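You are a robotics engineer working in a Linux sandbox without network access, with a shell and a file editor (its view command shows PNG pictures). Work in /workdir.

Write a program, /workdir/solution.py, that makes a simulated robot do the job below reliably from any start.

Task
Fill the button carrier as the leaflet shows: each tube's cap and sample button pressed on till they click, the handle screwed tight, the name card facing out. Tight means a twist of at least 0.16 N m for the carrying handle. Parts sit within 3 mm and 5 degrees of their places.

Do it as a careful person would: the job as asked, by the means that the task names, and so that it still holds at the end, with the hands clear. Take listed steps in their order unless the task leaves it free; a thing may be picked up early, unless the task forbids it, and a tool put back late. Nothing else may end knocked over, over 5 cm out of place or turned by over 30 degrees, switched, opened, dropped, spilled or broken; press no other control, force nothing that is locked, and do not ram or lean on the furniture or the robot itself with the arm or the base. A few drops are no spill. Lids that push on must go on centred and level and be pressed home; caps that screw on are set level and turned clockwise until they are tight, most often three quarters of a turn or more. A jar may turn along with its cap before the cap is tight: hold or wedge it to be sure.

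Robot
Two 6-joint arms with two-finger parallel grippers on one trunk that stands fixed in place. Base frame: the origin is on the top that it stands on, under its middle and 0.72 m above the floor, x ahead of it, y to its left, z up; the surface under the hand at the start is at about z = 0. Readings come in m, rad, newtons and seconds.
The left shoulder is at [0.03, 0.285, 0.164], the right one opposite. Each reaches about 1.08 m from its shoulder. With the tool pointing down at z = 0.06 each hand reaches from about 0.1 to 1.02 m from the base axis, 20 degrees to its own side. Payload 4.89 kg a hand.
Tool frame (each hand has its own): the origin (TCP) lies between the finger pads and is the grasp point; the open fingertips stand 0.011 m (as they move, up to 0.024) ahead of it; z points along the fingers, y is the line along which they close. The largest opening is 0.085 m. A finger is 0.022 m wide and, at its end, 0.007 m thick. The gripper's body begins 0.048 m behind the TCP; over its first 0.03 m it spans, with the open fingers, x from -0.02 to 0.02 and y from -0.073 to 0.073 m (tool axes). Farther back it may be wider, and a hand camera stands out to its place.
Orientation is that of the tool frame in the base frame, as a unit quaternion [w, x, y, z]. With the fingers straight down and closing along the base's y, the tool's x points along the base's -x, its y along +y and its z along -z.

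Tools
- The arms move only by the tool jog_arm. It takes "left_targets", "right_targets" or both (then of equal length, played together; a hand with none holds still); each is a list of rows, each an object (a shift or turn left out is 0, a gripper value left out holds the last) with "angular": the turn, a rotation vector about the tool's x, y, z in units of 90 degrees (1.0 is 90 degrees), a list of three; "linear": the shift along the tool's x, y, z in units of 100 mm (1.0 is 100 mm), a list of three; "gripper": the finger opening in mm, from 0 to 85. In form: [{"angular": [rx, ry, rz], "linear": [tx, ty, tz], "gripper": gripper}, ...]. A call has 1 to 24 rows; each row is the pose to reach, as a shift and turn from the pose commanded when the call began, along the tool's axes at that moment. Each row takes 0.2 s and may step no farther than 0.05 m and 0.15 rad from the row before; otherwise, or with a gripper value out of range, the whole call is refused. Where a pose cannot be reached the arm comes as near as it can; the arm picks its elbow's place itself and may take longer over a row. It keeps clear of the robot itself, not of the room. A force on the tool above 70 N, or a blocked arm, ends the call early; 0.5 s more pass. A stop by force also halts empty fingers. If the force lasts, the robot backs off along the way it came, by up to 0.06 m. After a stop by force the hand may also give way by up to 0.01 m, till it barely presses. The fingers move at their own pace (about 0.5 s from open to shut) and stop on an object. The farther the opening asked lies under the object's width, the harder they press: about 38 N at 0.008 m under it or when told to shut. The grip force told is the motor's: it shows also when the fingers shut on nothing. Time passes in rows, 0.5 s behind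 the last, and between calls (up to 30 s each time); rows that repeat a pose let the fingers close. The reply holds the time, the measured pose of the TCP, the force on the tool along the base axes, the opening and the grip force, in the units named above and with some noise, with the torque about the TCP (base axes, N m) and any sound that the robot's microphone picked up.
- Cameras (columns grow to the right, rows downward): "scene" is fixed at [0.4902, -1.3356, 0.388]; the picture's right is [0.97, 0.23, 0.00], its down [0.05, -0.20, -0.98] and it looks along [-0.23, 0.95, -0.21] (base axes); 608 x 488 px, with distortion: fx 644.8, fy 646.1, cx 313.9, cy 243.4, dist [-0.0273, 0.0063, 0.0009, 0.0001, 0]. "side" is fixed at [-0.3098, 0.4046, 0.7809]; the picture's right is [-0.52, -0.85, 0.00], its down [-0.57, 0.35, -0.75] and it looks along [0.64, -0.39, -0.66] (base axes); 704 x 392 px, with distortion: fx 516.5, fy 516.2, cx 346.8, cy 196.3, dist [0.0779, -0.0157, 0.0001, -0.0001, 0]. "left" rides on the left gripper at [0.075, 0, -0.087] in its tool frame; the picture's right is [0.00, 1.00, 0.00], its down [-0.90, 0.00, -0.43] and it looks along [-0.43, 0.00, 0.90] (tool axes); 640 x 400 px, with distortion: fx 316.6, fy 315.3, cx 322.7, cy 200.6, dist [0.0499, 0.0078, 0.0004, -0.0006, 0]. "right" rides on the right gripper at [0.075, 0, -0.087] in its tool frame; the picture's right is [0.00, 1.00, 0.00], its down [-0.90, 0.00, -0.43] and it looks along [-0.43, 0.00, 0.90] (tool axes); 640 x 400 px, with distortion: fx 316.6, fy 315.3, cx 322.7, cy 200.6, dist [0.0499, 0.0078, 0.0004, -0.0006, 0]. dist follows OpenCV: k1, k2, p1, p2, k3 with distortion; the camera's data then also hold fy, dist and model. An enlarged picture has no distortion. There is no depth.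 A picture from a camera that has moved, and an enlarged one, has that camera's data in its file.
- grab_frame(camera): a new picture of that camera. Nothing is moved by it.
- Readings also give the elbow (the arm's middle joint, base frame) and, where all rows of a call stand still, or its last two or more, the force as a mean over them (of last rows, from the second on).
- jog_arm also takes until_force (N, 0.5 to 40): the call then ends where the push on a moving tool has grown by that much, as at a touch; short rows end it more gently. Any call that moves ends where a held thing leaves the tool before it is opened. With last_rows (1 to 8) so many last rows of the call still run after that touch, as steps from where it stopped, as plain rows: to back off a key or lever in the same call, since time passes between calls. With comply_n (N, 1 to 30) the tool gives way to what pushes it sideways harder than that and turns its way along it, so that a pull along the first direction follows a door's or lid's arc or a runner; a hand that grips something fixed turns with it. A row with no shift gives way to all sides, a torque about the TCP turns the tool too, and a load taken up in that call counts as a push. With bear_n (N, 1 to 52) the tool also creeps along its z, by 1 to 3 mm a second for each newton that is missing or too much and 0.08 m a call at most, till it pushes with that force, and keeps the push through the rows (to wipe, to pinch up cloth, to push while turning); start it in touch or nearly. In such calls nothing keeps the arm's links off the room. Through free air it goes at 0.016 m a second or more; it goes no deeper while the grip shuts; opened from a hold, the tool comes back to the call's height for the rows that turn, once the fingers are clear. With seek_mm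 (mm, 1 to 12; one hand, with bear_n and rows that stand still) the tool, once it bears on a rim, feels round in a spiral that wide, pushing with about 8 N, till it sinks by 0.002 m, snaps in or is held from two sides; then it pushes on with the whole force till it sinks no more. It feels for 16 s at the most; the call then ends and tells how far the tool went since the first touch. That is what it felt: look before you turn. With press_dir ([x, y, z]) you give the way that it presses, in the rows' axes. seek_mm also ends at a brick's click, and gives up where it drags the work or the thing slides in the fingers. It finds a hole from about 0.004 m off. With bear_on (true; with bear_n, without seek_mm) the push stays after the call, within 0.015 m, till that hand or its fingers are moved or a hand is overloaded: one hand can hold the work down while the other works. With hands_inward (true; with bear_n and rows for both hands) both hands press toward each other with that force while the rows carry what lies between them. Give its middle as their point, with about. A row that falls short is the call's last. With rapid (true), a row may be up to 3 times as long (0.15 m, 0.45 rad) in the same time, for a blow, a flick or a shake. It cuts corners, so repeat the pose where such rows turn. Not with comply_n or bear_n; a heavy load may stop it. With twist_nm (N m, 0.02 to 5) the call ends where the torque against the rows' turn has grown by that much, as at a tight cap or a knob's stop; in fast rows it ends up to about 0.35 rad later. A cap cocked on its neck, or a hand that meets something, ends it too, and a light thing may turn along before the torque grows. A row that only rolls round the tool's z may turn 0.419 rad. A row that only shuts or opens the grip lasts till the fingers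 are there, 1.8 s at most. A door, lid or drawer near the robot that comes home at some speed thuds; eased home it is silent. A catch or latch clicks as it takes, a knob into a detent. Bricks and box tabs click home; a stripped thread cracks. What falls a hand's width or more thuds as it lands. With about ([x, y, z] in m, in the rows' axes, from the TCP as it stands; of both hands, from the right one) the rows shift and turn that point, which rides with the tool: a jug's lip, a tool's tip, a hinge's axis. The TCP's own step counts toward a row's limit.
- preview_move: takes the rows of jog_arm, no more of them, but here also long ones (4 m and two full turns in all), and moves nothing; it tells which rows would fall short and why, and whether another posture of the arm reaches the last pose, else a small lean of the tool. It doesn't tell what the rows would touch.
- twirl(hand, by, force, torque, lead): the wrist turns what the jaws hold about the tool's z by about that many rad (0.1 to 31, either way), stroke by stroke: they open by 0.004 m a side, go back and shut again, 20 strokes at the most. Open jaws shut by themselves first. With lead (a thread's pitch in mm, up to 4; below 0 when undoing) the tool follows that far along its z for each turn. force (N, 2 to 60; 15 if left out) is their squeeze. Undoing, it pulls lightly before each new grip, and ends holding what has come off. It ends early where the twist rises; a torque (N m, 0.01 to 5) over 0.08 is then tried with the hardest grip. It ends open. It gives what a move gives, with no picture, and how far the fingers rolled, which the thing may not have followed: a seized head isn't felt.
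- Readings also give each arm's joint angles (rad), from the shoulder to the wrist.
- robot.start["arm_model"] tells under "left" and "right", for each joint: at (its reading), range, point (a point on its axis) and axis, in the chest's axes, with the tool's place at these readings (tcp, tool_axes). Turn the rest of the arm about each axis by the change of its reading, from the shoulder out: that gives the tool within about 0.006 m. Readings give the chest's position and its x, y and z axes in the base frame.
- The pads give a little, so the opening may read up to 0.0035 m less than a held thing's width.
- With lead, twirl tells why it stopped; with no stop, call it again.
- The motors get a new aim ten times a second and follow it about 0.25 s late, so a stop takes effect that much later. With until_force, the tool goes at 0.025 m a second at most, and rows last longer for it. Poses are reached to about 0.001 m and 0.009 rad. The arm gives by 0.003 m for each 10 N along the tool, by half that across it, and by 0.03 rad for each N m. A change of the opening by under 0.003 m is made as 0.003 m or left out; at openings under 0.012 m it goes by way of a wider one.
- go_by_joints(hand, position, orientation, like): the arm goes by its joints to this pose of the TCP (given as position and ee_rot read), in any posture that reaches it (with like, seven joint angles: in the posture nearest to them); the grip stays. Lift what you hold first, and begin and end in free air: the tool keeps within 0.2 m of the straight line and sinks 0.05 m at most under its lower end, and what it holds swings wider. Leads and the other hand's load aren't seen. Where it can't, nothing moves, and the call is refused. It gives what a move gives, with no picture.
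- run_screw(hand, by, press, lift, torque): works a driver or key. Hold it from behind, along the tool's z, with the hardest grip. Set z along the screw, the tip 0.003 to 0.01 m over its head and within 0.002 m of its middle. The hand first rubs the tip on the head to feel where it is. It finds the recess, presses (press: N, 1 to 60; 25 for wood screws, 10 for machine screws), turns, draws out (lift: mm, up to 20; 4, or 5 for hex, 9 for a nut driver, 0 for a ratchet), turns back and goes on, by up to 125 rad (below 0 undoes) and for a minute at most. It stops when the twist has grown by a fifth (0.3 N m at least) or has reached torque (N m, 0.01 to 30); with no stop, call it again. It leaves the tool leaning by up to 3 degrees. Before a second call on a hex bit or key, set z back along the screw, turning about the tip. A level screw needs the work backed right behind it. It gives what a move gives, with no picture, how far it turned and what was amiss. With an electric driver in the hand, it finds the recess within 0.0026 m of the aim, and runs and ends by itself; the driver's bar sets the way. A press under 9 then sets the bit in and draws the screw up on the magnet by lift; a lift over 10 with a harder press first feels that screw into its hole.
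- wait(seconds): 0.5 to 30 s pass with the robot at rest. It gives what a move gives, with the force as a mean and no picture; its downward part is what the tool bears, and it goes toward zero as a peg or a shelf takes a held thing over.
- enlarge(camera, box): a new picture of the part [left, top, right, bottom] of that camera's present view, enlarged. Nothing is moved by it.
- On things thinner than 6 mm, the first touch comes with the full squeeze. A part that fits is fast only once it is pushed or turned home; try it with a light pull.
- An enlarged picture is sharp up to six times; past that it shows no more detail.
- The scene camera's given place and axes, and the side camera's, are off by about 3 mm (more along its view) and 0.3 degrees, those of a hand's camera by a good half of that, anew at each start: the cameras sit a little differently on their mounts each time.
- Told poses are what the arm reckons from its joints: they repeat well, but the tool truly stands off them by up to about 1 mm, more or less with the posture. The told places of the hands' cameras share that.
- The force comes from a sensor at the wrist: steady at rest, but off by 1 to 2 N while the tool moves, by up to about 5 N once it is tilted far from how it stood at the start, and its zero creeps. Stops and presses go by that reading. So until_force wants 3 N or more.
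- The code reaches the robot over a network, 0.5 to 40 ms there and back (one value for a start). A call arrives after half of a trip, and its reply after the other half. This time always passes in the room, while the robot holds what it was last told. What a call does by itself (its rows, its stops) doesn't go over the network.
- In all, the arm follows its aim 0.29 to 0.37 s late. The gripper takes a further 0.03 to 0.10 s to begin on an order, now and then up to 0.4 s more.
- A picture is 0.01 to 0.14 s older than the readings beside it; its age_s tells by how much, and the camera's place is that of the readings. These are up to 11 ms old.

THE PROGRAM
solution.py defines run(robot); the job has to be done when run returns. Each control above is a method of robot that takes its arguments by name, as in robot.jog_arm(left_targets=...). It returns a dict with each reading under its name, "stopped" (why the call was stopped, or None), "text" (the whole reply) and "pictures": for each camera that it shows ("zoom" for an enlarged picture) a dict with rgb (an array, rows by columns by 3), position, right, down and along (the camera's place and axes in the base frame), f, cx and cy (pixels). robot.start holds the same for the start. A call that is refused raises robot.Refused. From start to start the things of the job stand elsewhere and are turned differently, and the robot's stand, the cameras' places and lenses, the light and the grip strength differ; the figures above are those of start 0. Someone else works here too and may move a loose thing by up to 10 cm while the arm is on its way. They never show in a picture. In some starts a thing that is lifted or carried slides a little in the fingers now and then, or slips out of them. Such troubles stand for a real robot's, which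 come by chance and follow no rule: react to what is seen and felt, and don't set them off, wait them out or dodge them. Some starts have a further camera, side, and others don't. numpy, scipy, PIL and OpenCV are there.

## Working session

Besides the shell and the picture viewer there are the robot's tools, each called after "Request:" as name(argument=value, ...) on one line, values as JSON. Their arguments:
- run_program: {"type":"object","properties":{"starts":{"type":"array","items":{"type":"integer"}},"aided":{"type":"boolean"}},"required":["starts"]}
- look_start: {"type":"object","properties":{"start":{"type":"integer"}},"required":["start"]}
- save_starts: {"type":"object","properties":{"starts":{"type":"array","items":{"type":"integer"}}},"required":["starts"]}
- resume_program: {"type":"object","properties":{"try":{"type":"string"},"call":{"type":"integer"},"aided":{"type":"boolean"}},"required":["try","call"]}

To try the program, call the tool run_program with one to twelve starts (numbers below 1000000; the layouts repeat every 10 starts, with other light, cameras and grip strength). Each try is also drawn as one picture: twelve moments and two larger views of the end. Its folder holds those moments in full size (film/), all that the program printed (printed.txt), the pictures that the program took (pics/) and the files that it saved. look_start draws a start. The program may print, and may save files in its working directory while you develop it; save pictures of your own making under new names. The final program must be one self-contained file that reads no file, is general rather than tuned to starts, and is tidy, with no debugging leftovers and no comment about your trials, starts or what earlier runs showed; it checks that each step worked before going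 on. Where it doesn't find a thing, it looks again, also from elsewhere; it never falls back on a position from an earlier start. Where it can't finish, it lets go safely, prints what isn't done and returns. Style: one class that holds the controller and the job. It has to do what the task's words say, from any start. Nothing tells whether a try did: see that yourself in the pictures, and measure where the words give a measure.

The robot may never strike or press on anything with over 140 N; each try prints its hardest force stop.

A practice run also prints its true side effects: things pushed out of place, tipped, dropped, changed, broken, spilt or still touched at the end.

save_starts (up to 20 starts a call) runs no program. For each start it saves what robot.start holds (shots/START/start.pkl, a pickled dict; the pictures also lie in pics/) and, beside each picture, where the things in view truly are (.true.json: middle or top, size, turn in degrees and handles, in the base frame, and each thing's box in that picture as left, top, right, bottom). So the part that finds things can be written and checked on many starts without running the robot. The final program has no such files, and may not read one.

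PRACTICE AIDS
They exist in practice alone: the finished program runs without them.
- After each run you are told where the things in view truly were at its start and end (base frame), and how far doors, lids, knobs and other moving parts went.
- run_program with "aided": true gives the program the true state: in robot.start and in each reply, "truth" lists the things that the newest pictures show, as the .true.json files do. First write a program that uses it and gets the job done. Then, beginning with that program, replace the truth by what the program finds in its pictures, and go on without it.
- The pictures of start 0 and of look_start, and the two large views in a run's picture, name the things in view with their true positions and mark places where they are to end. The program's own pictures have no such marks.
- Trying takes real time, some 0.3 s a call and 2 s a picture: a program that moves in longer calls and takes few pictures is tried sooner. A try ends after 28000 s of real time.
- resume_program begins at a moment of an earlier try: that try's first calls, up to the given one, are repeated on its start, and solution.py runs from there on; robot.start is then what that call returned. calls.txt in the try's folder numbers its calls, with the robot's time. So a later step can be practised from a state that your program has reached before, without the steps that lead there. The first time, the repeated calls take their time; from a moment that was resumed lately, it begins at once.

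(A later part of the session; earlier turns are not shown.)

```bash
cd /workdir; cat src/00_head.py src/10_geom.py src/20_view.py
```

```text
"""Fills the button carrier as its leaflet shows."""
import contextlib
import itertools
from types import SimpleNamespace

import cv2
import numpy as np
from numpy.linalg import norm
from scipy.ndimage import uniform_filter1d
from scipy.optimize import least_squares, linear_sum_assignment
from scipy.sparse import coo_matrix
from scipy.sparse.csgraph import dijkstra
from scipy.spatial.transform import Rotation

# ---------------------------------------------------------------- geometry

X, Y, Z = np.eye(3)
DOWN = np.diag([-1.0, 1.0, -1.0])


def turn(axis, angle):
    return Rotation.from_rotvec(np.multiply(axis, angle)).as_matrix()


def unit(v):
    return v / np.maximum(norm(v, axis=-1, keepdims=True), 1e-12)


def wrap(angle):
    return (angle + np.pi) % (2 * np.pi) - np.pi


def at(p, z):
    """The point over p at the height z."""
    return np.array([p[0], p[1], z])


def pointing_down(yaw, tilt=0.0):
    """Tool axes: fingers down, then tilted about the line they close along."""
    return turn(Z, yaw) @ DOWN @ turn(Y, tilt)


def solid(centre, half=(0, 0, 0), radius=0.0, rounding=0.0, axes=np.eye(3)):
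    """A box that is widened sideways by radius and all round by rounding."""
    return np.r_[centre, half, radius, rounding, np.ravel(axes)]


def upright(p, radius, top, foot=0.0):
    return solid(at(p, (top + foot) / 2), (0, 0, (top - foot) / 2), radius)


def capsule(a, b, radius):
    a, b = np.asarray(a, float), np.asarray(b, float)
    z = unit(b - a)
    x = unit(np.cross(z, [0.31, 0.53, 0.79]))
    return solid((a + b) / 2, (0, 0, norm(b - a) / 2), 0, radius, np.c_[x, np.cross(z, x), z])


def distance_to(points, solids):
    """Distance of each point to the nearest of the solids."""
    best = np.full(points.shape[:-1], 9.0)
    for s in solids:
        d = np.abs((points - s[:3]) @ s[8:].reshape(3, 3)) - s[3:6]
        side = np.hypot(np.maximum(d[..., 0], 0), np.maximum(d[..., 1], 0)) - s[6]
        best = np.minimum(best, np.hypot(np.maximum(side, 0), np.maximum(d[..., 2], 0)) - s[7])
    return best


# ---------------------------------------------------------------- the arms

SHOULDER_Z, UPPER_ARM, FOREARM, WRIST_OUT, WRIST_ON, TOOL_LENGTH = 0.164, 0.425, 0.392, 0.134, 0.1, 0.242
FOOT = np.array([0.06, -0.42, 0.0])
MIRROR = {"right": np.array([1.0, 1.0, 1.0]), "left": np.array([1.0, -1.0, 1.0])}
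JOINT_LOW = np.array([-2.9, -1.55, 0.3, -1.05, 0.3, -2.98])
JOINT_HIGH = np.array([2.9, 1.85, 2.8, 4.6, 2.84, 2.98])
CAMERA_AT = np.array([0.075, 0.0, -0.087])
SIGHT = np.array([-0.259, 0.0, 0.966])
HANDS = ("left", "right")
OTHER = {"left": "right", "right": "left"}
LEVER = np.array([0.7, 0.7, 0.5, 0.3, 0.25, 0.1])
PARKED = np.array([[swing, -0.35, 1.45, 1.1, np.pi / 2, 0] for swing in (0.3, 0, -0.3, -0.6, -1.1, -1.7, -2.3, 0.7)]
                  + [[swing, -0.05, 0.55, 0.5, np.pi / 2, 0] for swing in (1.3, 1.6, 1.9, 2.2)])
POST = [upright((0, 0), 0.052, 0.085), solid((-0.025, 0, 0.097), (0.096, 0.03, 0.012)), capsule((-0.008, 0, 0.11), (-0.19, 0, 0.86), 0.024),
        capsule((-0.132, 0, 0.62), (-0.19, 0, 0.86), 0.055), solid((-0.13, 0, 0.87), (0.07, 0.06, 0.04), rounding=0.03)]
FEET = [capsule(FOOT * m + 0.052 * Z, FOOT * m + 0.058 * Z, 0.104) for m in MIRROR.values()]


def arm_axes(q0):
    zero = np.zeros_like(q0)
    return np.stack([np.cos(q0), np.sin(q0), zero], -1), np.stack([-np.sin(q0), np.cos(q0), zero], -1)


def forward(hand, q):
    """TCP, tool axes and the links (end, end, radius) for rows of joint angles."""
    q = np.atleast_2d(q)
    ahead, out = arm_axes(q[:, 0])
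    c = q.T[:, :, None]
    shoulder = FOOT + SHOULDER_Z * Z + 0 * ahead
    elbow = shoulder + UPPER_ARM * (np.cos(c[1]) * Z + np.sin(c[1]) * ahead)
    wrist1 = elbow + FOREARM * (np.cos(c[1] + c[2]) * Z + np.sin(c[1] + c[2]) * ahead)
    pitch = c[1] + c[2] - c[3]
    link = np.cos(pitch) * ahead - np.sin(pitch) * Z
    wrist2 = wrist1 + WRIST_OUT * out
    wrist3 = wrist2 + WRIST_ON * link
    z = np.cos(c[4]) * out - np.sin(c[4]) * (np.cos(pitch) * Z + np.sin(pitch) * ahead)
    x = -np.cos(c[5]) * link - np.sin(c[5]) * np.cross(z, link)
    m = MIRROR[hand]
    links = [(shoulder - 0.15 * Z, shoulder + 0.01 * Z, 0.062),
             (shoulder + 0.04 * out, shoulder + 0.158 * out, 0.06),
             (shoulder + 0.138 * out, elbow + 0.138 * out, 0.052),
             (elbow + 0.027 * out, elbow + 0.15 * out, 0.06),
             (elbow + 0.007 * out, wrist1 + 0.007 * out, 0.042),
             (wrist1 - 0.015 * out, wrist2, 0.043),
             (wrist2 - 0.015 * link, wrist3, 0.043),
             (wrist3 - 0.02 * z, wrist3 + 0.11 * z, 0.043)]
    axes = np.stack([x * m, np.cross(z * m, x * m), z * m], -1)
    return (wrist3 + TOOL_LENGTH * z) * m, axes, [(a * m, b * m, r) for a, b, r in links]


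def inverse(hand, tcp, axes):
    """Joint angles (elbow up) for rows of poses; NaN where there are none."""
    m = MIRROR[hand]
    axes = np.reshape(axes, (-1, 3, 3))
    x, z = axes[:, :, 0] * m, axes[:, :, 2] * m
    wrist3 = np.atleast_2d(tcp) * m - TOOL_LENGTH * z - FOOT - SHOULDER_Z * Z
    x, z = x + 0 * wrist3, z + 0 * wrist3
    reach = np.hypot(wrist3[:, 0], wrist3[:, 1])
    q0 = wrap(np.arctan2(wrist3[:, 1], wrist3[:, 0]) - np.arcsin(np.minimum(WRIST_OUT / reach, 1)))
    ahead, out = arm_axes(q0)
    q4 = np.arccos(np.clip((z * out).sum(1), -1, 1))
    pitch = np.arctan2(-(z * ahead).sum(1), -z[:, 2])
    link = np.cos(pitch)[:, None] * ahead - np.sin(pitch)[:, None] * Z
    wrist1 = wrist3 - WRIST_ON * link
    far, high = (wrist1 * ahead).sum(1), wrist1[:, 2]
    bend = (far ** 2 + high ** 2 - UPPER_ARM ** 2 - FOREARM ** 2) / (2 * UPPER_ARM * FOREARM)
    q2 = np.arccos(np.clip(bend, -1, 1))
    q1 = np.arctan2(far, high) - np.arctan2(FOREARM * np.sin(q2), UPPER_ARM + FOREARM * np.cos(q2))
    q5 = np.arctan2(-(x * np.cross(z, link)).sum(1), -(x * link).sum(1))
    q = np.c_[q0, q1, q2, q1 + q2 - pitch, q4, q5]
    q[~joints_allowed(q) | (reach < WRIST_OUT + 0.03)] = np.nan
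    return q


def joints_allowed(q):
    return np.all((q > JOINT_LOW) & (q < JOINT_HIGH), axis=-1)


def tip_of(width):
    """How far the fingertips stand ahead of the TCP at this opening."""
    return np.sqrt(0.057 ** 2 - (width / 2 - 0.006) ** 2) - 0.0327


def gripper_balls(width):
    """The gripper as balls (x, y, z, radius) in the tool frame."""
    tip, half = tip_of(width), width / 2
    knuckle = np.array([half + 0.022, tip - 0.054])
    crank = np.array([0.056 + 0.12 * width, -0.064 - 0.3 * width])
    balls = [(0, 0, -0.066, 0.022), (0, 0, -0.118, 0.04), (0.083, 0, -0.1, 0.023),
             (0.056, 0, -0.115, 0.014), (-0.042, 0, -0.094, 0.02), (-0.042, 0, -0.112, 0.02)]
    for s in (-1, 1):
        balls += [(0, s * 0.021, -0.084, 0.023), (0, s * (half + 0.012), tip - 0.054, 0.013)]
        for x in (-0.006, 0.006):
            balls += [(1.5 * x, s * (half + 0.003), tip - 0.002, 0.002)]
            balls += [(x, s * (half + r), tip - d, r) for d, r in ((0.005, 0.005), (0.015, 0.0055), (0.026, 0.006), (0.037, 0.007))]
            balls += [(x, s * y, z, 0.008) for y, z in np.linspace(knuckle, crank, 5)]
    return np.array(balls)


def link_balls(links, spacing=0.04):
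    """Links as balls: centres (rows, balls, 3) and radii."""
    centres, radii = [], []
    for a, b, r in links:
        t = np.linspace(0, 1, int(norm(b[0] - a[0]) / spacing) + 2)
        centres.append(a[:, None] + (b - a)[:, None] * t[:, None])
        radii += [r] * len(t)
    return np.concatenate(centres, 1), np.array(radii)


def link_distance(points, link):
    a, b, r = link
    along = (b - a)[:, None]
    t = np.clip(((points - a[:, None]) * along).sum(-1) / (along ** 2).sum(-1), 0, 1)
    return norm(points - a[:, None] - t[..., None] * along, axis=-1) - r


def arm_solids(hand, q):
    tcp, axes, links = forward(hand, q)
    tcp, axes = tcp[0], axes[0]
    return [capsule(a[0], b[0], r + bulge) for (a, b, r), bulge in zip(links, (0, 0, 0.018, 0.005, 0, 0, 0, 0))] + [
        solid(tcp + axes @ [0, 0, -0.05], (0.02, 0.07, 0.075), axes=axes),
        solid(tcp + axes @ [0.022, 0, -0.105], (0.08, 0.04, 0.025), axes=axes)]


def eased(count):
    """Fractions of a move that begins and ends gently."""
    t = np.arange(1, count + 1) / count
    return t * t * (3 - 2 * t)


def cheapest_way(points, cost, first, last):
    """The cells that lead through a lattice from first to last at the least cost per length; None if there are none."""
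    cells = np.pad(np.arange(cost.size).reshape(cost.shape), 1, constant_values=-1)
    a = np.tile(np.arange(cost.size), 5)
    b = np.concatenate([np.roll(cells, step, (0, 1, 2))[1:-1, 1:-1, 1:-1].ravel()
                        for step in ((1, 0, 0), (0, 1, 0), (0, 0, 1), (1, 1, 0), (1, -1, 0))])
    first, last = np.ravel_multi_index(np.transpose([first, last]), cost.shape)
    weight = (norm(points.reshape(-1, 3)[a] - points.reshape(-1, 3)[b], axis=1) + 1e-4) * (cost.flat[a] + cost.flat[b])
    good = (b >= 0) & np.isfinite(weight)
    total, before = dijkstra(coo_matrix((weight[good], (a[good], b[good])), (cost.size, cost.size)).tocsr(), False, first, True)
    if not np.isfinite(total[last]):
        return None
    way = [last]
    while way[-1] != first:
        way.append(before[way[-1]])
    return np.unravel_index(way[::-1], cost.shape)


def resampled(rows, lengths, fractions):
    """Rows at these fractions of a way whose steps have these lengths."""
    marks = np.r_[0, np.cumsum(lengths + 1e-9)]
    return np.stack([np.interp(fractions * marks[-1], marks, column) for column in rows.T], 1)


def paced(way):
    """Evenly timed rows along a way of places and turned angles, its corners rounded and taken slowly."""
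    lengths = norm(np.diff(way * [1, 1, 1, 0.1], axis=0), axis=1)
    fine = resampled(way, lengths, np.linspace(0, 1, int(lengths.sum() / 0.002) + 3))
    steps = np.diff(uniform_filter1d(np.pad(fine, ((5, 5), (0, 0)), "edge"), 11, axis=0, mode="nearest"), axis=0)
    bends = norm(np.gradient(unit(steps * [1, 1, 1, 0.1]), axis=0), axis=1)
    times = np.max([norm(steps[:, :3], axis=1) / 0.022, np.abs(steps[:, 3]) / 0.1, bends / 0.6], 0)
    return resampled(way[0] + np.vstack([np.zeros(4), np.cumsum(steps, 0)]), times, eased(int(1.2 * times.sum()) + 2))

# ---------------------------------------------------------------- pictures

TABLE_TINT = np.array([0.79, 1.0, 1.14])
# For each colour: its hue, how far the hue may be off, and its least saturation.
COLOURS = {"pink": (322, 30, 0.25), "purple": (264, 22, 0.25), "blue": (228, 12, 0.4),
           "teal": (174, 19, 0.38), "yellow": (56, 15, 0.47), "orange": (21, 12, 0.48)}


def make_view(picture, gains=np.ones(3)):
    """A picture with its camera as told."""
    rgb = cv2.GaussianBlur(np.float32(np.asarray(picture["rgb"]) * gains / 255), (0, 0), 0.7)
    lens = np.array([[picture["f"], 0, picture["cx"]], [0, picture.get("fy", picture["f"]), picture["cy"]], [0, 0, 1]])
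    return SimpleNamespace(rgb=rgb, lens=lens, dist=np.array(picture.get("dist", np.zeros(5)), float),
                           eye=np.array(picture["position"], float),
                           axes=np.array([picture["right"], picture["down"], picture["along"]], float).T)


def corrected(view, correction):
    """The view with its camera shifted and turned in its own axes."""
    return SimpleNamespace(**dict(vars(view), eye=view.eye + view.axes @ correction[:3], axes=view.axes @ turn(correction[3:], 1)))


def project(view, points):
    c = (np.asarray(points, float) - view.eye) @ view.axes
    x, y = np.moveaxis(c[..., :2] / np.maximum(c[..., 2:], 1e-3), -1, 0)
    k1, k2, p1, p2, k3 = view.dist
    r2 = np.minimum(x * x + y * y, 3)
    radial = 1 + r2 * (k1 + r2 * (k2 + r2 * k3))
    u = x * radial + 2 * p1 * x * y + p2 * (r2 + 2 * x * x)
    v = y * radial + 2 * p2 * x * y + p1 * (r2 + 2 * y * y)
    return np.stack([u, v], -1) * np.diag(view.lens)[:2] + view.lens[:2, 2]


def in_picture(view, points, border=2):
    pixels, size = project(view, points), np.array(view.rgb.shape[1::-1])
    return np.all((pixels >= border) & (pixels <= size - 1 - border), axis=-1)


def sample(view, points):
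    """The colours that the view shows at these points; black outside the picture."""
    pixels = np.float32(np.clip(project(view, points), -9, 9999))
    grid = pixels.reshape(-1, pixels.shape[-2], 2)
    return cv2.remap(view.rgb, grid[..., 0], grid[..., 1], cv2.INTER_LINEAR).reshape(pixels.shape[:-1] + (3,))


def grid_on(centre, half, step, axes=np.eye(3)):
    """Points of a plane, rows along its first axis and columns along its second."""
    a, b = (np.arange(-h, h + step / 2, step) for h in np.broadcast_to(half, 2))
    return centre + a[:, None, None] * axes[:, 0] + b[:, None] * axes[:, 1]


def white_balance(views):
    """Gains that give the table, which fills most of what lies before the robot, its usual tint."""
    rgb = np.vstack([sample(view, grid_on(0.2 * X, (0.2, 0.5), 0.005)).reshape(-1, 3) for view in views])
    tints = rgb[rgb[:, 1] > 0.2] / rgb[rgb[:, 1] > 0.2, 1:2]
    tint = np.median(tints, axis=0)
    for spread in (0.2, 0.12, 0.08):
        tint = np.median(tints[norm(tints - tint, axis=1) < spread], axis=0)
    return TABLE_TINT / tint


def hsv(rgb):
    return np.moveaxis(cv2.cvtColor(rgb.reshape(-1, 1, 3), cv2.COLOR_RGB2HSV).reshape(rgb.shape), -1, 0)


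def hue_near(hue, middle, spread):
    return np.abs((hue - middle + 180) % 360 - 180) < spread


def is_coloured(rgb, colour):
    hue, saturation, value = hsv(rgb)
    middle, spread, least = COLOURS[colour]
    return hue_near(hue, middle, spread) & (saturation > least * np.where(value > 0.92, 0.75, 1)) & (value > 0.1)


def is_table(rgb):
    hue, saturation, value = hsv(rgb)
    return hue_near(hue, 204, 14) & (saturation > 0.18) & (saturation < 0.46) & (value > 0.2)


def is_light_wood(rgb):
    hue, saturation, value = hsv(rgb)
    return hue_near(hue, 42, 8) & (saturation > 0.2) & (saturation < 0.5) & (value > 0.15)


def is_dark_wood(rgb):
    hue, saturation, value = hsv(rgb)
    return hue_near(hue, 12, 22) & (saturation > 0.08) & (saturation < 0.56) & (value > 0.08) & (value < 0.7)


def is_white(rgb):
    hue, saturation, value = hsv(rgb)
    return (saturation < 0.17) & (value > 0.42)


def is_steel(rgb):
    hue, saturation, value = hsv(rgb)
    return (saturation < 0.33) & ~is_table(rgb)


def is_paper(rgb):
    hue, saturation, value = hsv(rgb)
    return (saturation < 0.17) & (value > 0.25)


def whiteness(rgb):
    return 1.7 * rgb.min(-1) - 0.7 * rgb.max(-1)


def patch(x, y, half, border):
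    """A pattern that takes the mean within a rectangle less the mean of its border."""
    beyond = np.maximum(np.abs(x) - half[0], np.abs(y) - half[1])
    inside, around = beyond <= 0, (beyond > 0) & (beyond <= border)
    return inside / inside.sum() - around / around.sum()


def best_match(view, layers, centre, half, size, step, yaws, axes=np.eye(3)):
    """The best score, place and yaw of a thing that reaches size from its middle, within half of centre.

    Each layer is a height, a function that rates colours, and the thing's pattern at that height.
    """
    cells = grid_on(np.zeros(3), step * np.ceil(size / step), step)
    points = grid_on(centre, np.add(half, size), step, axes)
    rated = [np.float32(rate(sample(view, points + height * axes[:, 2]))) for height, rate, _ in layers]
    found = []
    for yaw in yaws:
        x, y, _ = np.moveaxis(cells @ turn(Z, yaw), -1, 0)
        score = sum(cv2.matchTemplate(r, np.float32(layer[2](x, y)), cv2.TM_CCORR) for r, layer in zip(rated, layers))
        row, column = np.array(np.unravel_index(score.argmax(), score.shape)) + len(cells) // 2
        found.append((score.max(), points[row, column], yaw))
    return max(found, key=lambda f: f[0])


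# ---------------------------------------------------------------- fitting outlines

# Each of these rates, for lines of colours that run from inside a thing to outside, where its edge is.

def black_edge(lines):
    return np.gradient(np.sqrt(lines.max(-1)), axis=1)


def white_edge(lines):
    return -np.gradient(np.sqrt(np.maximum(whiteness(lines), 0) + 0.05), axis=1)


def colour_edge(lines):
    root = np.sqrt(lines + 0.01)
    bright = root.mean(-1, keepdims=True)
    return norm(np.gradient(np.concatenate([root / bright, 0.5 * np.log(bright)], -1), axis=1), axis=-1)


def across_of(view, outline):
    """The directions that cross an outline outward, square to the line of sight."""
    points, outward, tangent = outline
    across = unit(np.cross(points - view.eye, tangent))
    return across * np.sign((across * outward).sum(-1, keepdims=True))


def edge_rating(view, outline, gap):
    """For each point of outlines: how clear an edge is there (0 to 1), and the colour just inside."""
    step = gap * across_of(view, outline)
    pairs = np.stack([sample(view, outline[0] - step), sample(view, outline[0] + step)], -2)
    strength = colour_edge(pairs.reshape(-1, 2, 3))[:, 0].reshape(pairs.shape[:-2])
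    return strength / (strength + 0.1) * in_picture(view, outline[0], 6), pairs[..., 0, :]


def scan_across(view, outline, edge, reach, count=33):
    """Lines across an outline: their directions, the steps along them, and the edge's strength (about 1 at best) there."""
    points, tangent, across = outline[0], outline[2], across_of(view, outline)
    steps = np.linspace(-reach, reach, count)
    lines = points[:, None] + across[:, None] * steps[:, None]
    strength = edge(np.mean([sample(view, lines + s * tangent[:, None]) for s in np.linspace(-0.0006, 0.0006, 5)], 0))
    strength = np.maximum(strength, 0) * in_picture(view, lines).all(1)[:, None]
    return across, steps, strength / max(np.percentile(strength.max(1), 70), 1e-6)


def best_shift(view, outline, edge, reach, axes):
    """The shift along the first two axes that lays the outline on the most edges, and how much it stands out."""
    across, steps, strength = scan_across(view, outline, edge, 1.5 * reach, 61)
    shifts = grid_on(np.zeros(3), reach, reach / 20, axes).reshape(-1, 3)
    cells = np.rint((shifts @ across.T - steps[0]) / (steps[1] - steps[0])).astype(int)
    score = np.minimum(strength, 0.6)[np.arange(len(across)), cells].mean(1)
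    return shifts[score.argmax()], score.max() / max(np.median(score), 1e-6)


def find_edges(view, outline, edge, reach):
    """For each point of an outline: the plane through the camera in which its edge lies, and a weight."""
    across, steps, strength = scan_across(view, outline, edge, reach)
    peak, top = strength.argmax(1), strength.max(1)
    share = np.maximum(strength - 0.6 * top[:, None], 0) * (np.abs(np.arange(len(steps)) - peak[:, None]) < 9) + 1e-12
    found = outline[0] + across * (share @ steps / share.sum(1))[:, None]
    weight = (peak > 0) * (peak < len(steps) - 1) * np.minimum(top / 0.5, 1) ** 2
    return unit(np.cross(found - view.eye, outline[2])) @ view.axes, weight


def fit_outlines(scene, guess, edge, reaches, pull=0.0):
    """Fits scene(values) -> [(view, outline), ...] to the pictures; gives the values and the share of edges that agree."""
    values = guess = np.asarray(guess, float)
    for reach in reaches:
        edges = [find_edges(view, outline, edge, reach) for view, outline in scene(values)]
        weights = np.concatenate([weight for _, weight in edges])

        def misses(v):
            return np.concatenate([((outline[0] - view.eye) @ view.axes * planes).sum(1)
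                                   for (view, outline), (planes, _) in zip(scene(v), edges)])

        values = values + least_squares(lambda d: np.r_[misses(values + d) * weights, (values + d - guess) * pull], 0 * values,
                                        loss="cauchy", f_scale=max(reach / 8, 0.0002), x_scale=0.001, gtol=None, max_nfev=15).x
    return values, np.mean((np.abs(misses(values)) < 0.0006) & (weights > 0.2))


def round_outline(view, top, radius, wall=0.0, up=Z, count=60):
    """Points, outward directions and tangents round a cylinder that goes down from top by wall; also for rows of poses."""
    top, up = top[..., None, :], up[..., None, :]
    side = unit(np.cross(up, view.eye - top))
    run = np.arange(0.002, wall, max(wall / 12, 0.002))
    angles = np.r_[np.arange(0.5, count) * 2 * np.pi / count, np.repeat([0.5 * np.pi, 1.5 * np.pi], len(run))][:, None]
    outward = np.cos(angles) * np.cross(side, up) + np.sin(angles) * side
    foot = (np.cos(angles) > 0) == ((up * (view.eye - top)).sum(-1, keepdims=True) > 0)
    rim = np.arange(len(angles))[:, None] < count
    depth = np.where(rim, wall * foot, np.r_[np.zeros(count), run, run][:, None])
    return top + radius * outward - depth * up, outward + up * rim * (1 - 2 * foot) * (wall > 0), np.where(rim, np.cross(up, outward), up)


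def box_outline(centre, axes, half, runs):
    """The same for a rectangle; runs gives for its +x, +y, -x and -y side where along it the points lie."""
    sides = zip((X, Y, -X, -Y), (Y, X, Y, X), runs)
    rows = [(out * np.r_[half, 0] + s * along, out, along) for out, along, run in sides for s in run]
    points, outward, tangent = np.array(rows).transpose(1, 0, 2) @ axes.T
    return centre + points, outward, tangent


def box_silhouette(eye, half):
    """The same for a box as seen from eye, all in the box's own axes."""
    rows, e = [], np.eye(3)
    for (i, k), a, b in itertools.product(itertools.combinations(range(3), 2), (-1, 1), (-1, 1)):
        if (a * eye[i] > half[i]) != (b * eye[k] > half[k]):
            out, along = a * e[i] + b * e[k], 3 - i - k
            run = np.linspace(-1, 1, 8 + int(300 * half[along])) * max(half[along] - 0.002, 0.0002)
            rows += [(out * half + s * e[along], out, e[along]) for s in run]
    return np.array(rows).transpose(1, 0, 2)


def joined(outlines):
    return [np.concatenate(each, -2) for each in zip(*outlines)]
```

```bash
cd /workdir; cat src/30_find.py src/35_fallen.py
```

```text
# ---------------------------------------------------------------- finding the things

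CARRIER_HALF, CARRIER_TOP = np.array([0.072, 0.1]), 0.03
HOLES = np.array([(0.042 * row, 0.068 * column, 0) for row in (1, -1) for column in (1, 0, -1)])
CARD_HALF, CARD_TOP = np.array([0.001, 0.042, 0.025]), 0.058
PLATE_HALF, PLATE_AT, PLATE_TOP = (0.03, 0.105), -0.045, 0.008
LEAFLET_HALF, LEAFLET_LEAN = np.array([0.15, 0.212, 0.002]), np.radians(30)
PLAN_AT, PLAN_SCALE = np.array([0.046, -0.136, 0.0]), 0.427
# Round parts: radius, height, the height of the top at the start, and the rings that show in a picture.
# A ring is its radius, its depth under the top, and how far its wall goes down from there.
ROUND = {
    "tube": SimpleNamespace(radius=0.0145, height=0.095, top=0.1, rings=[(0.0131, 0.0021, 0.0039), (0.0128, 0.0016, 0)]),
    "cap": SimpleNamespace(radius=0.0185, height=0.019, top=0.019, rings=[(0.0178, 0.001, 0.018), (0.0038, 0, 0)]),
    "button": SimpleNamespace(radius=0.0115, height=0.013, top=0.024, rings=[(0.0109, 0.0012, 0.0051), (0.0087, 0, 0)]),
    "handle": SimpleNamespace(radius=0.016, height=0.141, top=0.148, rings=[(0.016, 0.004, 0.017), (0.0123, 0, 0)])}


def finger_outline(tcp, axes, width):
    half, tip = width / 2, tip_of(width)
    rows = []
    for s in (-1, 1):
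        rows += [((x, s * half, tip), Z, X) for x in np.linspace(-0.005, 0.005, 8)]
        rows += [((-0.011, s * half, tip - z), -X, Z) for z in np.linspace(0.006, 0.022, 8)]
        rows += [((0.0095, s * (half + y), tip - 0.0015), Z, Y) for y in np.linspace(0.0015, 0.0055, 8)]
    points, outward, tangent = np.array(rows).transpose(1, 0, 2) @ axes.T
    return tcp + points, outward, tangent


def ring_share(mask, inner, outer):
    """For each cell: the share of the ring around it, given in cells, that lies in the mask."""
    n = int(outer)
    r = np.hypot(*np.mgrid[-n:n + 1, -n:n + 1])
    ring = np.float32((r >= inner) & (r <= outer))
    return cv2.filter2D(np.float32(mask), -1, ring / ring.sum(), borderType=cv2.BORDER_CONSTANT)


def is_part(rgb, kind, colour):
    return is_white(rgb) if kind == "tube" else is_dark_wood(rgb) if kind == "handle" else is_coloured(rgb, colour)


def find_round(view, kind, colour, top, half):
    """Places near top (the middle of its top face) where such a round part shows, the likeliest first."""
    shape = ROUND[kind]
    step, below = shape.radius / 9, np.dot(shape.rings[0], [0, 1, 0.5]) * Z
    points = grid_on(top - below, np.add(half, 2 * shape.radius), step)
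    rgb = sample(view, points)
    mask = is_part(rgb, kind, colour)
    score = (ring_share(mask, 6.5, 8) if kind == "cap" else ring_share(mask, 0, 7.5)) - 2 * ring_share(mask | ~in_picture(view, points), 13, 16)
    if kind in ("cap", "button") and top[2] < 0.03:
        score *= np.minimum(ring_share(is_table(rgb) | is_light_wood(rgb), 13, 16) / 0.45, 1)
    score[:17], score[-17:], score[:, :17], score[:, -17:] = 0, 0, 0, 0
    found = []
    while score.max() > 0.55 and len(found) < 12:
        around = norm(points - points.reshape(-1, 3)[score.argmax()], axis=-1) < 2 * shape.radius
        found.append(points[around & (score > 0.85 * score.max())].mean(0) + below)
        score[around] = 0
    return found


def top_outline(view, kind, top, up=Z, wider=0.0):
    """The outline of a round part that is seen from over its top."""
    return joined([round_outline(view, top - depth * up, radius + wider, wall, up, int(4000 * radius))
                   for radius, depth, wall in ROUND[kind].rings])


def fit_round(view, kind, top):
    """The middle of an upright round part's top face, from its outline; None if the outline isn't there."""
    def scene(v):
        return [(view, top_outline(view, kind, top + at(v, 0), wider=v[2]))]

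    shift, clarity = best_shift(*scene(np.zeros(3))[0], colour_edge, 0.005, np.eye(3))
    narrow = max(0.0012, 2.5 * norm(top - view.eye) / view.lens[0, 0])
    v, share = fit_outlines(scene, shift, colour_edge, (narrow, narrow), pull=[0, 0, 2])
    fit_round.last = v, share, clarity
    return top + at(v, 0) if clarity > 1.6 and share > 0.45 else None


def find_slide(view, kind, top, up, across):
    """How far a round part has slid between pads that close along across."""
    slides = np.array(list(itertools.product(np.arange(-8, 9) * 0.00025, np.arange(-3, 4) * 0.0003, np.arange(-32, 13) * 0.0005)))
    shifts = slides @ [np.cross(across, Z), across, Z]
    points, outward, tangent = top_outline(view, kind, top, up)
    score = edge_rating(view, (points + shifts[:, None], outward, tangent), 0.0003)[0].mean(1)
    best = (score - 0.02 * (slides[:, 0] / 0.001) ** 2).argmax()
    find_slide.last = score[best] / np.median(score)
    return shifts[best] * (score[best] > 1.4 * np.median(score))


def label_votes(view, top):
    """How much of each colour the side of a tube shows."""
    toward = unit((view.eye - top) * [1, 1, 0])
    side = np.array([turn(Z, a) @ toward for a in np.linspace(-0.7, 0.7, 7)])
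    points = top + 0.0145 * side - np.linspace(0.02, 0.042, 12)[:, None, None] * Z
    slant = norm((view.eye - top)[:2]) / (view.eye - top)[2]
    return np.array([is_coloured(sample(view, points), colour).mean() for colour in COLOURS]) * (0.12 < slant < 0.9)


def carrier_outline(view, place):
    """The carrier's rim, its foot and its holes."""
    axes = turn(Z, place[2])
    long, short = np.linspace(-0.085, 0.085, 60), np.linspace(-0.058, 0.058, 40)
    rims = [box_outline(at(place, z), axes, CARRIER_HALF, (long, short, long[np.abs(long) > 0.055], short)) for z in (CARRIER_TOP - 0.0006, 0.0006)]
    return joined(rims + [round_outline(view, at(place, CARRIER_TOP) + axes @ hole, 0.0163, count=30) for hole in HOLES])


def fit_carrier(view, place, blinds=()):
    """The carrier's x, y and yaw, with its card holder on its -x side; None if it isn't near place."""
    points, outward, _ = carrier_outline(view, place)
    lines = points + np.linspace(0.02, 0.9, 45)[:, None, None] * (view.eye - points)
    seen = (distance_to(lines, blinds).min(0) > 0.002) & ((points[:, 2] > 0.01) | ((outward * (view.eye - points)).sum(1) > 0.02))
    seen &= in_picture(view, points, 10)
    if seen.sum() < 60:
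        return None

    def scene(v):
        return [(view, [each[seen] for each in carrier_outline(view, v)])]

    place = place + best_shift(*scene(place)[0], colour_edge, 0.006, np.eye(3))[0]
    narrow = max(0.0012, 2 * norm(at(place, CARRIER_TOP) - view.eye) / view.lens[0, 0])
    place, share = fit_outlines(scene, place, colour_edge, (2 * narrow, narrow, narrow))
    clarity = best_shift(*scene(place)[0], colour_edge, 0.006, np.eye(3))[1]
    fit_carrier.last = share, clarity
    return place if clarity > 1.55 else None


def find_carrier(view, near, half):
    layer = CARRIER_TOP, lambda rgb: 1.0 * is_dark_wood(rgb) - is_table(rgb), lambda x, y: patch(x, y, CARRIER_HALF, 0.012)
    _, middle, yaw = best_match(view, [layer], at(near, 0), half, 0.14, 0.003, np.radians(np.arange(-90, 90, 3)))
    place = fit_carrier(view, at(middle, yaw))
    if place is None:
        return None
    axes = turn(Z, place[2])
    brass = [1 - is_table(sample(view, grid_on(at(place, 0.02) + s * 0.083 * axes[:, 0], (0.003, 0.04), 0.002, axes))).mean() for s in (-1, 1)]
    return place + [0, 0, np.pi * (brass[1] > brass[0] + 0.4)]


def find_leaflet(view):
    """The middle of the leaflet's lower edge and its axes (up the sheet, to its left, out of it), or None."""
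    def foot(x, y):
        sheet = (x > 0) & (x < 0.012) & (np.abs(y) < LEAFLET_HALF[1])
        table = (x > -0.015) & (x < 0.012) & (np.abs(y) < LEAFLET_HALF[1] + 0.015) & ~sheet
        return sheet / sheet.sum() - table / table.sum()

    layer = 0.002, lambda rgb: 1.0 * is_paper(rgb) - is_table(rgb), foot
    score, middle, yaw = best_match(view, [layer], np.array([0.38, -0.3, 0]), (0.15, 0.25), 0.23, 0.003, np.radians(np.arange(-40, 41)))
    return (middle, turn(Z, yaw) @ turn(Y, LEAFLET_LEAN - np.pi / 2)) if score > 1.2 else None


def read_plan(view, middle, axes):
    """The colour of each hole, from the leaflet's drawing of the carrier from above; None if it can't be read."""
    layer = 0.0, lambda rgb: ~is_paper(rgb) | (rgb.max(-1) < 0.3), lambda x, y: patch(x, y, PLAN_SCALE * CARRIER_HALF, 0.006)
    score, middle, yaw = best_match(view, [layer], middle, 0.03, 0.06, 0.001, np.radians(np.arange(-4, 5, 2)), axes)
    spots = np.array([grid_on(middle + PLAN_SCALE * axes @ turn(Z, yaw) @ hole, 0.005, 0.001, axes) for hole in HOLES])
    rgb = sample(view, spots)
    votes = np.array([is_coloured(rgb, colour).mean((1, 2)) for colour in COLOURS]).T
    holes, colours = linear_sum_assignment(-votes)
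    read_plan.last = score, votes
    return [list(COLOURS)[i] for i in colours] if score > 0.5 and votes[holes, colours].min() > 0.2 else None


def find_wall(view):
    """How far the table is seen to go to the left, where a wall stands."""
    points = grid_on(np.array([0.35, 0.6, 0]), (0.12, 0.3), 0.004)
    table = is_table(sample(view, points)).mean(0) > 0.5
    return points[0, np.cumsum(2 * table - 1).argmax(), 1]


def find_card(view, near, half):
    """The middle of the card's top edge and its axes (across, along and up), with the handle's cup on its -y side; or None."""
    plate = PLATE_TOP, is_light_wood, lambda x, y: patch(x, y - PLATE_AT, PLATE_HALF, 0.008)
    edge = CARD_TOP, whiteness, lambda x, y: 2 * patch(x, y, (0.0012, CARD_HALF[1]), 0.004)
    score, middle, yaw = best_match(view, [plate, edge], at(near, 0), half, 0.17, 0.0015, np.radians(np.arange(0, 360, 3)))
    find_card.last = score
    return (at(middle, CARD_TOP), turn(Z, yaw)) if score > 0.6 else None


def fit_card(view, top, axes, tips=(0.0,)):
    """The same more exactly, from the outline of the card's upper part; it may stand tipped on a corner by about one of these angles."""
    half = CARD_HALF * [1, 1, 0.7]
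    outline = box_silhouette((view.eye - top) @ axes + half[2] * Z, half)
    outline = outline[:, outline[0, :, 2] > 0.001 - half[2]]
    outline[0, :, 2] -= half[2]

    def pose(v):
        return top + axes @ at(v, CARD_HALF[1] * abs(v[3])), turn(Z, v[2]) @ axes @ turn(X, v[3])

    def scene(v):
        points, outward, tangent = outline @ pose(v)[1].T
        return [(view, (pose(v)[0] + points, outward, tangent))]

    fits = []
    for tip in tips:
        v = np.array([0, -0.03 * tip, 0, tip])
        for reach in (0.004, 0.012):
            v[:3] += best_shift(*scene(v)[0], white_edge, reach, axes)[0] @ axes
            v, share = fit_outlines(scene, v, white_edge, (0.003, 0.0015, 0.0012))
            fits.append((share, v.copy()))
    share, v = max(fits, key=lambda fit: fit[0])
    fit_card.last = v, share
    edge = pose(v)[0] + np.linspace(-0.038, 0.038, 39)[:, None] * pose(v)[1][:, 1]
    behind = 0.003 * np.sign((top - view.eye) @ axes[:, 0]) * axes[:, 0]
    shine = whiteness(sample(view, edge)) - np.maximum(whiteness(sample(view, edge + behind)), 0)
    return pose(v) if share > 0.78 and np.percentile(shine, 25) > 0.12 else None


def printed_side(view, top, axes):
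    """On which side along its x the card has writing, told from the face that the view shows."""
    side = np.sign((view.eye - top) @ axes[:, 0])
    shade = sample(view, grid_on(top + axes @ [side * CARD_HALF[0], 0, -0.016], (0.032, 0.008), 0.0004, axes[:, 1:])).mean(-1)
    paper = cv2.morphologyEx(shade, cv2.MORPH_CLOSE, np.ones((15, 1)))
    printed_side.last = np.mean(shade < 0.8 * paper)
    return side if np.mean(shade < 0.8 * paper) > 0.04 else -side


# ---------------------------------------------------------------- finding what has fallen

# The cylinders that make up each round part, its plainest one first: radius, depth under the part's top, length, what it
# looks like, the end of the part that has to face the camera for it to show (1 the top, -1 the foot, 0 either), and its weight.
PIECES = {"tube": [(0.0147, 0.02, 0.022, "part", 0, 0.5), (0.0131, 0.0021, 0.0039, "white", 0, 0.6),
                   (0.0145, 0.004, 0.091, "any", 0, 0.35), (0.0112, 0.044, 0.047, "part", 0, 0.25)],
          "cap": [(0.018, 0.001, 0.018, "part", 0, 0.75), (0.0027, 0.001, 0, "any", 1, 0.25), (0.0162, 0.019, 0, "any", -1, 0.25)],
          "button": [(0.011, 0.0012, 0.0051, "part", 0, 0.75), (0.0085, 0, 0, "part", 1, 0.25), (0.0025, 0.0065, 0.0065, "part", -1, 0.25)],
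          "handle": [(0.0157, 0.0035, 0.0175, "part", 0, 0.5), (0.004, 0.026, 0.092, "steel", 0, 0.46), (0.007, 0.12, 0.021, "steel", 0, 0.2)]}
# The tilts in degrees at which a part most often comes to rest.
RESTING = {"tube": (0, 90, 180), "cap": (0, 90, 180), "button": (0, 32, 90, 180), "handle": (0, 86)}
HEIGHTS = np.arange(0.002, 0.175, 0.004)


def heart_depth(kind):
    """How deep under a part's top the middle of its plainest piece lies."""
    return np.dot(PIECES[kind][0][1:3], [1, 0.5])


def is_like(rgb, part):
    return is_coloured(rgb, part.colour) if part.colour else is_dark_wood(rgb) if part.kind == "handle" else is_white(rgb)


def stray_rays(view, part):
    """For each patch that looks like the part: points on the line of sight to it, from the table upward."""
    mask = cv2.morphologyEx(np.uint8(is_like(view.rgb, part)), cv2.MORPH_OPEN, np.ones((3, 3)))
    _, _, stats, middles = cv2.connectedComponentsWithStats(mask)
    rays = []
    for area, middle in zip(stats[1:, cv2.CC_STAT_AREA], middles[1:]):
        flat = cv2.undistortPoints(middle[None, None], view.lens, view.dist)[0, 0]
        sight = view.axes @ np.r_[flat, 1]
        depths = (HEIGHTS - view.eye[2]) / min(sight[2], -1e-3)
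        if sight[2] < -0.4 and 7e-5 < area * (depths[0] / view.lens[0, 0]) ** 2 < 0.008:
            rays.append(view.eye + depths[:, None] * sight)
    return rays


def likely_hearts(views, part, places):
    """Those of the places at which the views agree most on a patch of the part's colour and size."""
    radius, filled = PIECES[part.kind][0][0], 0
    for view in views:
        mask, size = is_like(view.rgb, part), radius * view.lens[0, 0] / norm(places.mean(0) - view.eye)
        blobs = ring_share(mask, 0, 0.8 * size) - 0.5 * ring_share(mask, 1.5 * size, 2 * size)
        pixels = np.int32(np.clip(project(view, places), 0, np.array(mask.shape[::-1]) - 1))
        filled = filled + blobs[pixels[:, 1], pixels[:, 0]] * in_picture(view, places)
    hearts = []
    for _ in range(24):
        hearts.append(places[filled.argmax()])
        filled = np.where(norm(places - hearts[-1], axis=1) < 0.6 * radius, 0, filled)
    return np.array(hearts)


def rate_poses(views, part, hearts, ups, gap):
    """How well the views show a round part in each of these poses."""
    scores = np.zeros((len(views), len(hearts)))
    for (score, view), (radius, depth, wall, looks, end, weight) in itertools.product(zip(scores, views), PIECES[part.kind]):
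        tops = hearts + (heart_depth(part.kind) - depth) * ups
        pixel = norm(tops[0] - view.eye) / view.lens[0, 0]
        outline = round_outline(view, tops, radius, wall, ups, 8 if wall > 0.04 else 24)
        clear, inside = edge_rating(view, outline, min(max(gap, 1.6 * pixel), radius / 2))
        if looks != "any":
            clear = (0.2 + 0.8 * clear) * (is_like(inside, part) if looks == "part" else {"white": is_white, "steel": is_steel}[looks](inside))
        score += weight * clear.mean(1) * (end * (ups * (view.eye - tops)).sum(1) >= 0)
    return np.sqrt(scores).mean(0) ** 2


def at_rest(ups, kind):
    """The nearest directions in which the top of a resting part faces."""
    tilts = np.radians(RESTING[kind])
    tilt = tilts[np.abs(np.arccos(np.clip(ups[:, 2:], -1, 1)) - tilts).argmin(1), None]
    return np.sin(tilt) * unit(ups * [1, 1, 0]) + np.cos(tilt) * Z


def fit_fallen(views, part, near, taken, nests):
    """The top and the axes of a round part that lies in any pose near a point, and how well it shows there.

    It keeps out of the solids that are taken, but for nests: places of its top where it may have come to stand upright.
    """
    def is_free(hearts):
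        return (distance_to(hearts, taken) > 0.65 * core) | (norm(hearts[:, None] - nests, axis=-1).min(1) < 0.007)

    def rate(hearts, ups):
        resting = norm(at_rest(ups, part.kind) - ups, axis=1) < 1e-6
        return rate_poses(views, part, hearts, ups, gap) * (1 + 0.1 * resting) * is_free(hearts)

    random, depth = np.random.default_rng(0), heart_depth(part.kind)
    core, nests = min(depth, ROUND[part.kind].radius), np.array(nests) - depth * Z
    lever = max(ROUND[part.kind].radius, ROUND[part.kind].height / 2.5)
    places = (grid_on(at(near, 0), 0.08, 0.004)[:, :, None] + HEIGHTS[:, None] * Z).reshape(-1, 3)
    hearts = np.repeat(likely_hearts(views, part, places[is_free(places)]), 250, 0)
    ups = np.vstack([unit(random.normal(size=hearts.shape)), [Z] * len(nests)])
    hearts = np.vstack([hearts, nests])
    for gap, count in ((0.006, 120), (0.003, 60), (0.0015, 30), (0.0008, 15), (0.0005, 10)):
        best = np.argsort(-rate(hearts, ups))[:count]
        hearts, ups = np.vstack([hearts[best]] * 2), np.vstack([ups[best], -ups[best]])
        score = rate(hearts, ups)
        for step in range(30):
            shift, lean = gap * random.normal(size=(2, 2 * count, 3)) * random.random((2, 2 * count, 1)) ** 2
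            leaned = unit(ups + lean / lever)
            tried = hearts + shift, at_rest(leaned, part.kind) if step % 2 and gap < 0.003 else leaned
            rating = rate(*tried)
            better = rating > score
            hearts[better], ups[better], score[better] = tried[0][better], tried[1][better], rating[better]
    heart, up = hearts[score.argmax()], ups[score.argmax()]
    return heart + depth * up, turn(Z, np.arctan2(up[1], up[0])) @ turn(Y, np.arccos(up[2])), score.max()


def refit_fallen(view, part):
    """The top of a fallen round part, more exactly from one close view; None if it isn't there any more."""
    up, shifts = part.axes[:, 2], grid_on(np.zeros(3), 0.004, 0.00025).reshape(-1, 3)
    score = rate_poses([view], part, part.top - heart_depth(part.kind) * up + shifts, up + 0 * shifts, 0.0005)
    refit_fallen.last = score.max(), np.median(score)
    return part.top + shifts[score.argmax()] if score.max() > 1.3 * np.median(score) + 0.03 else None
```

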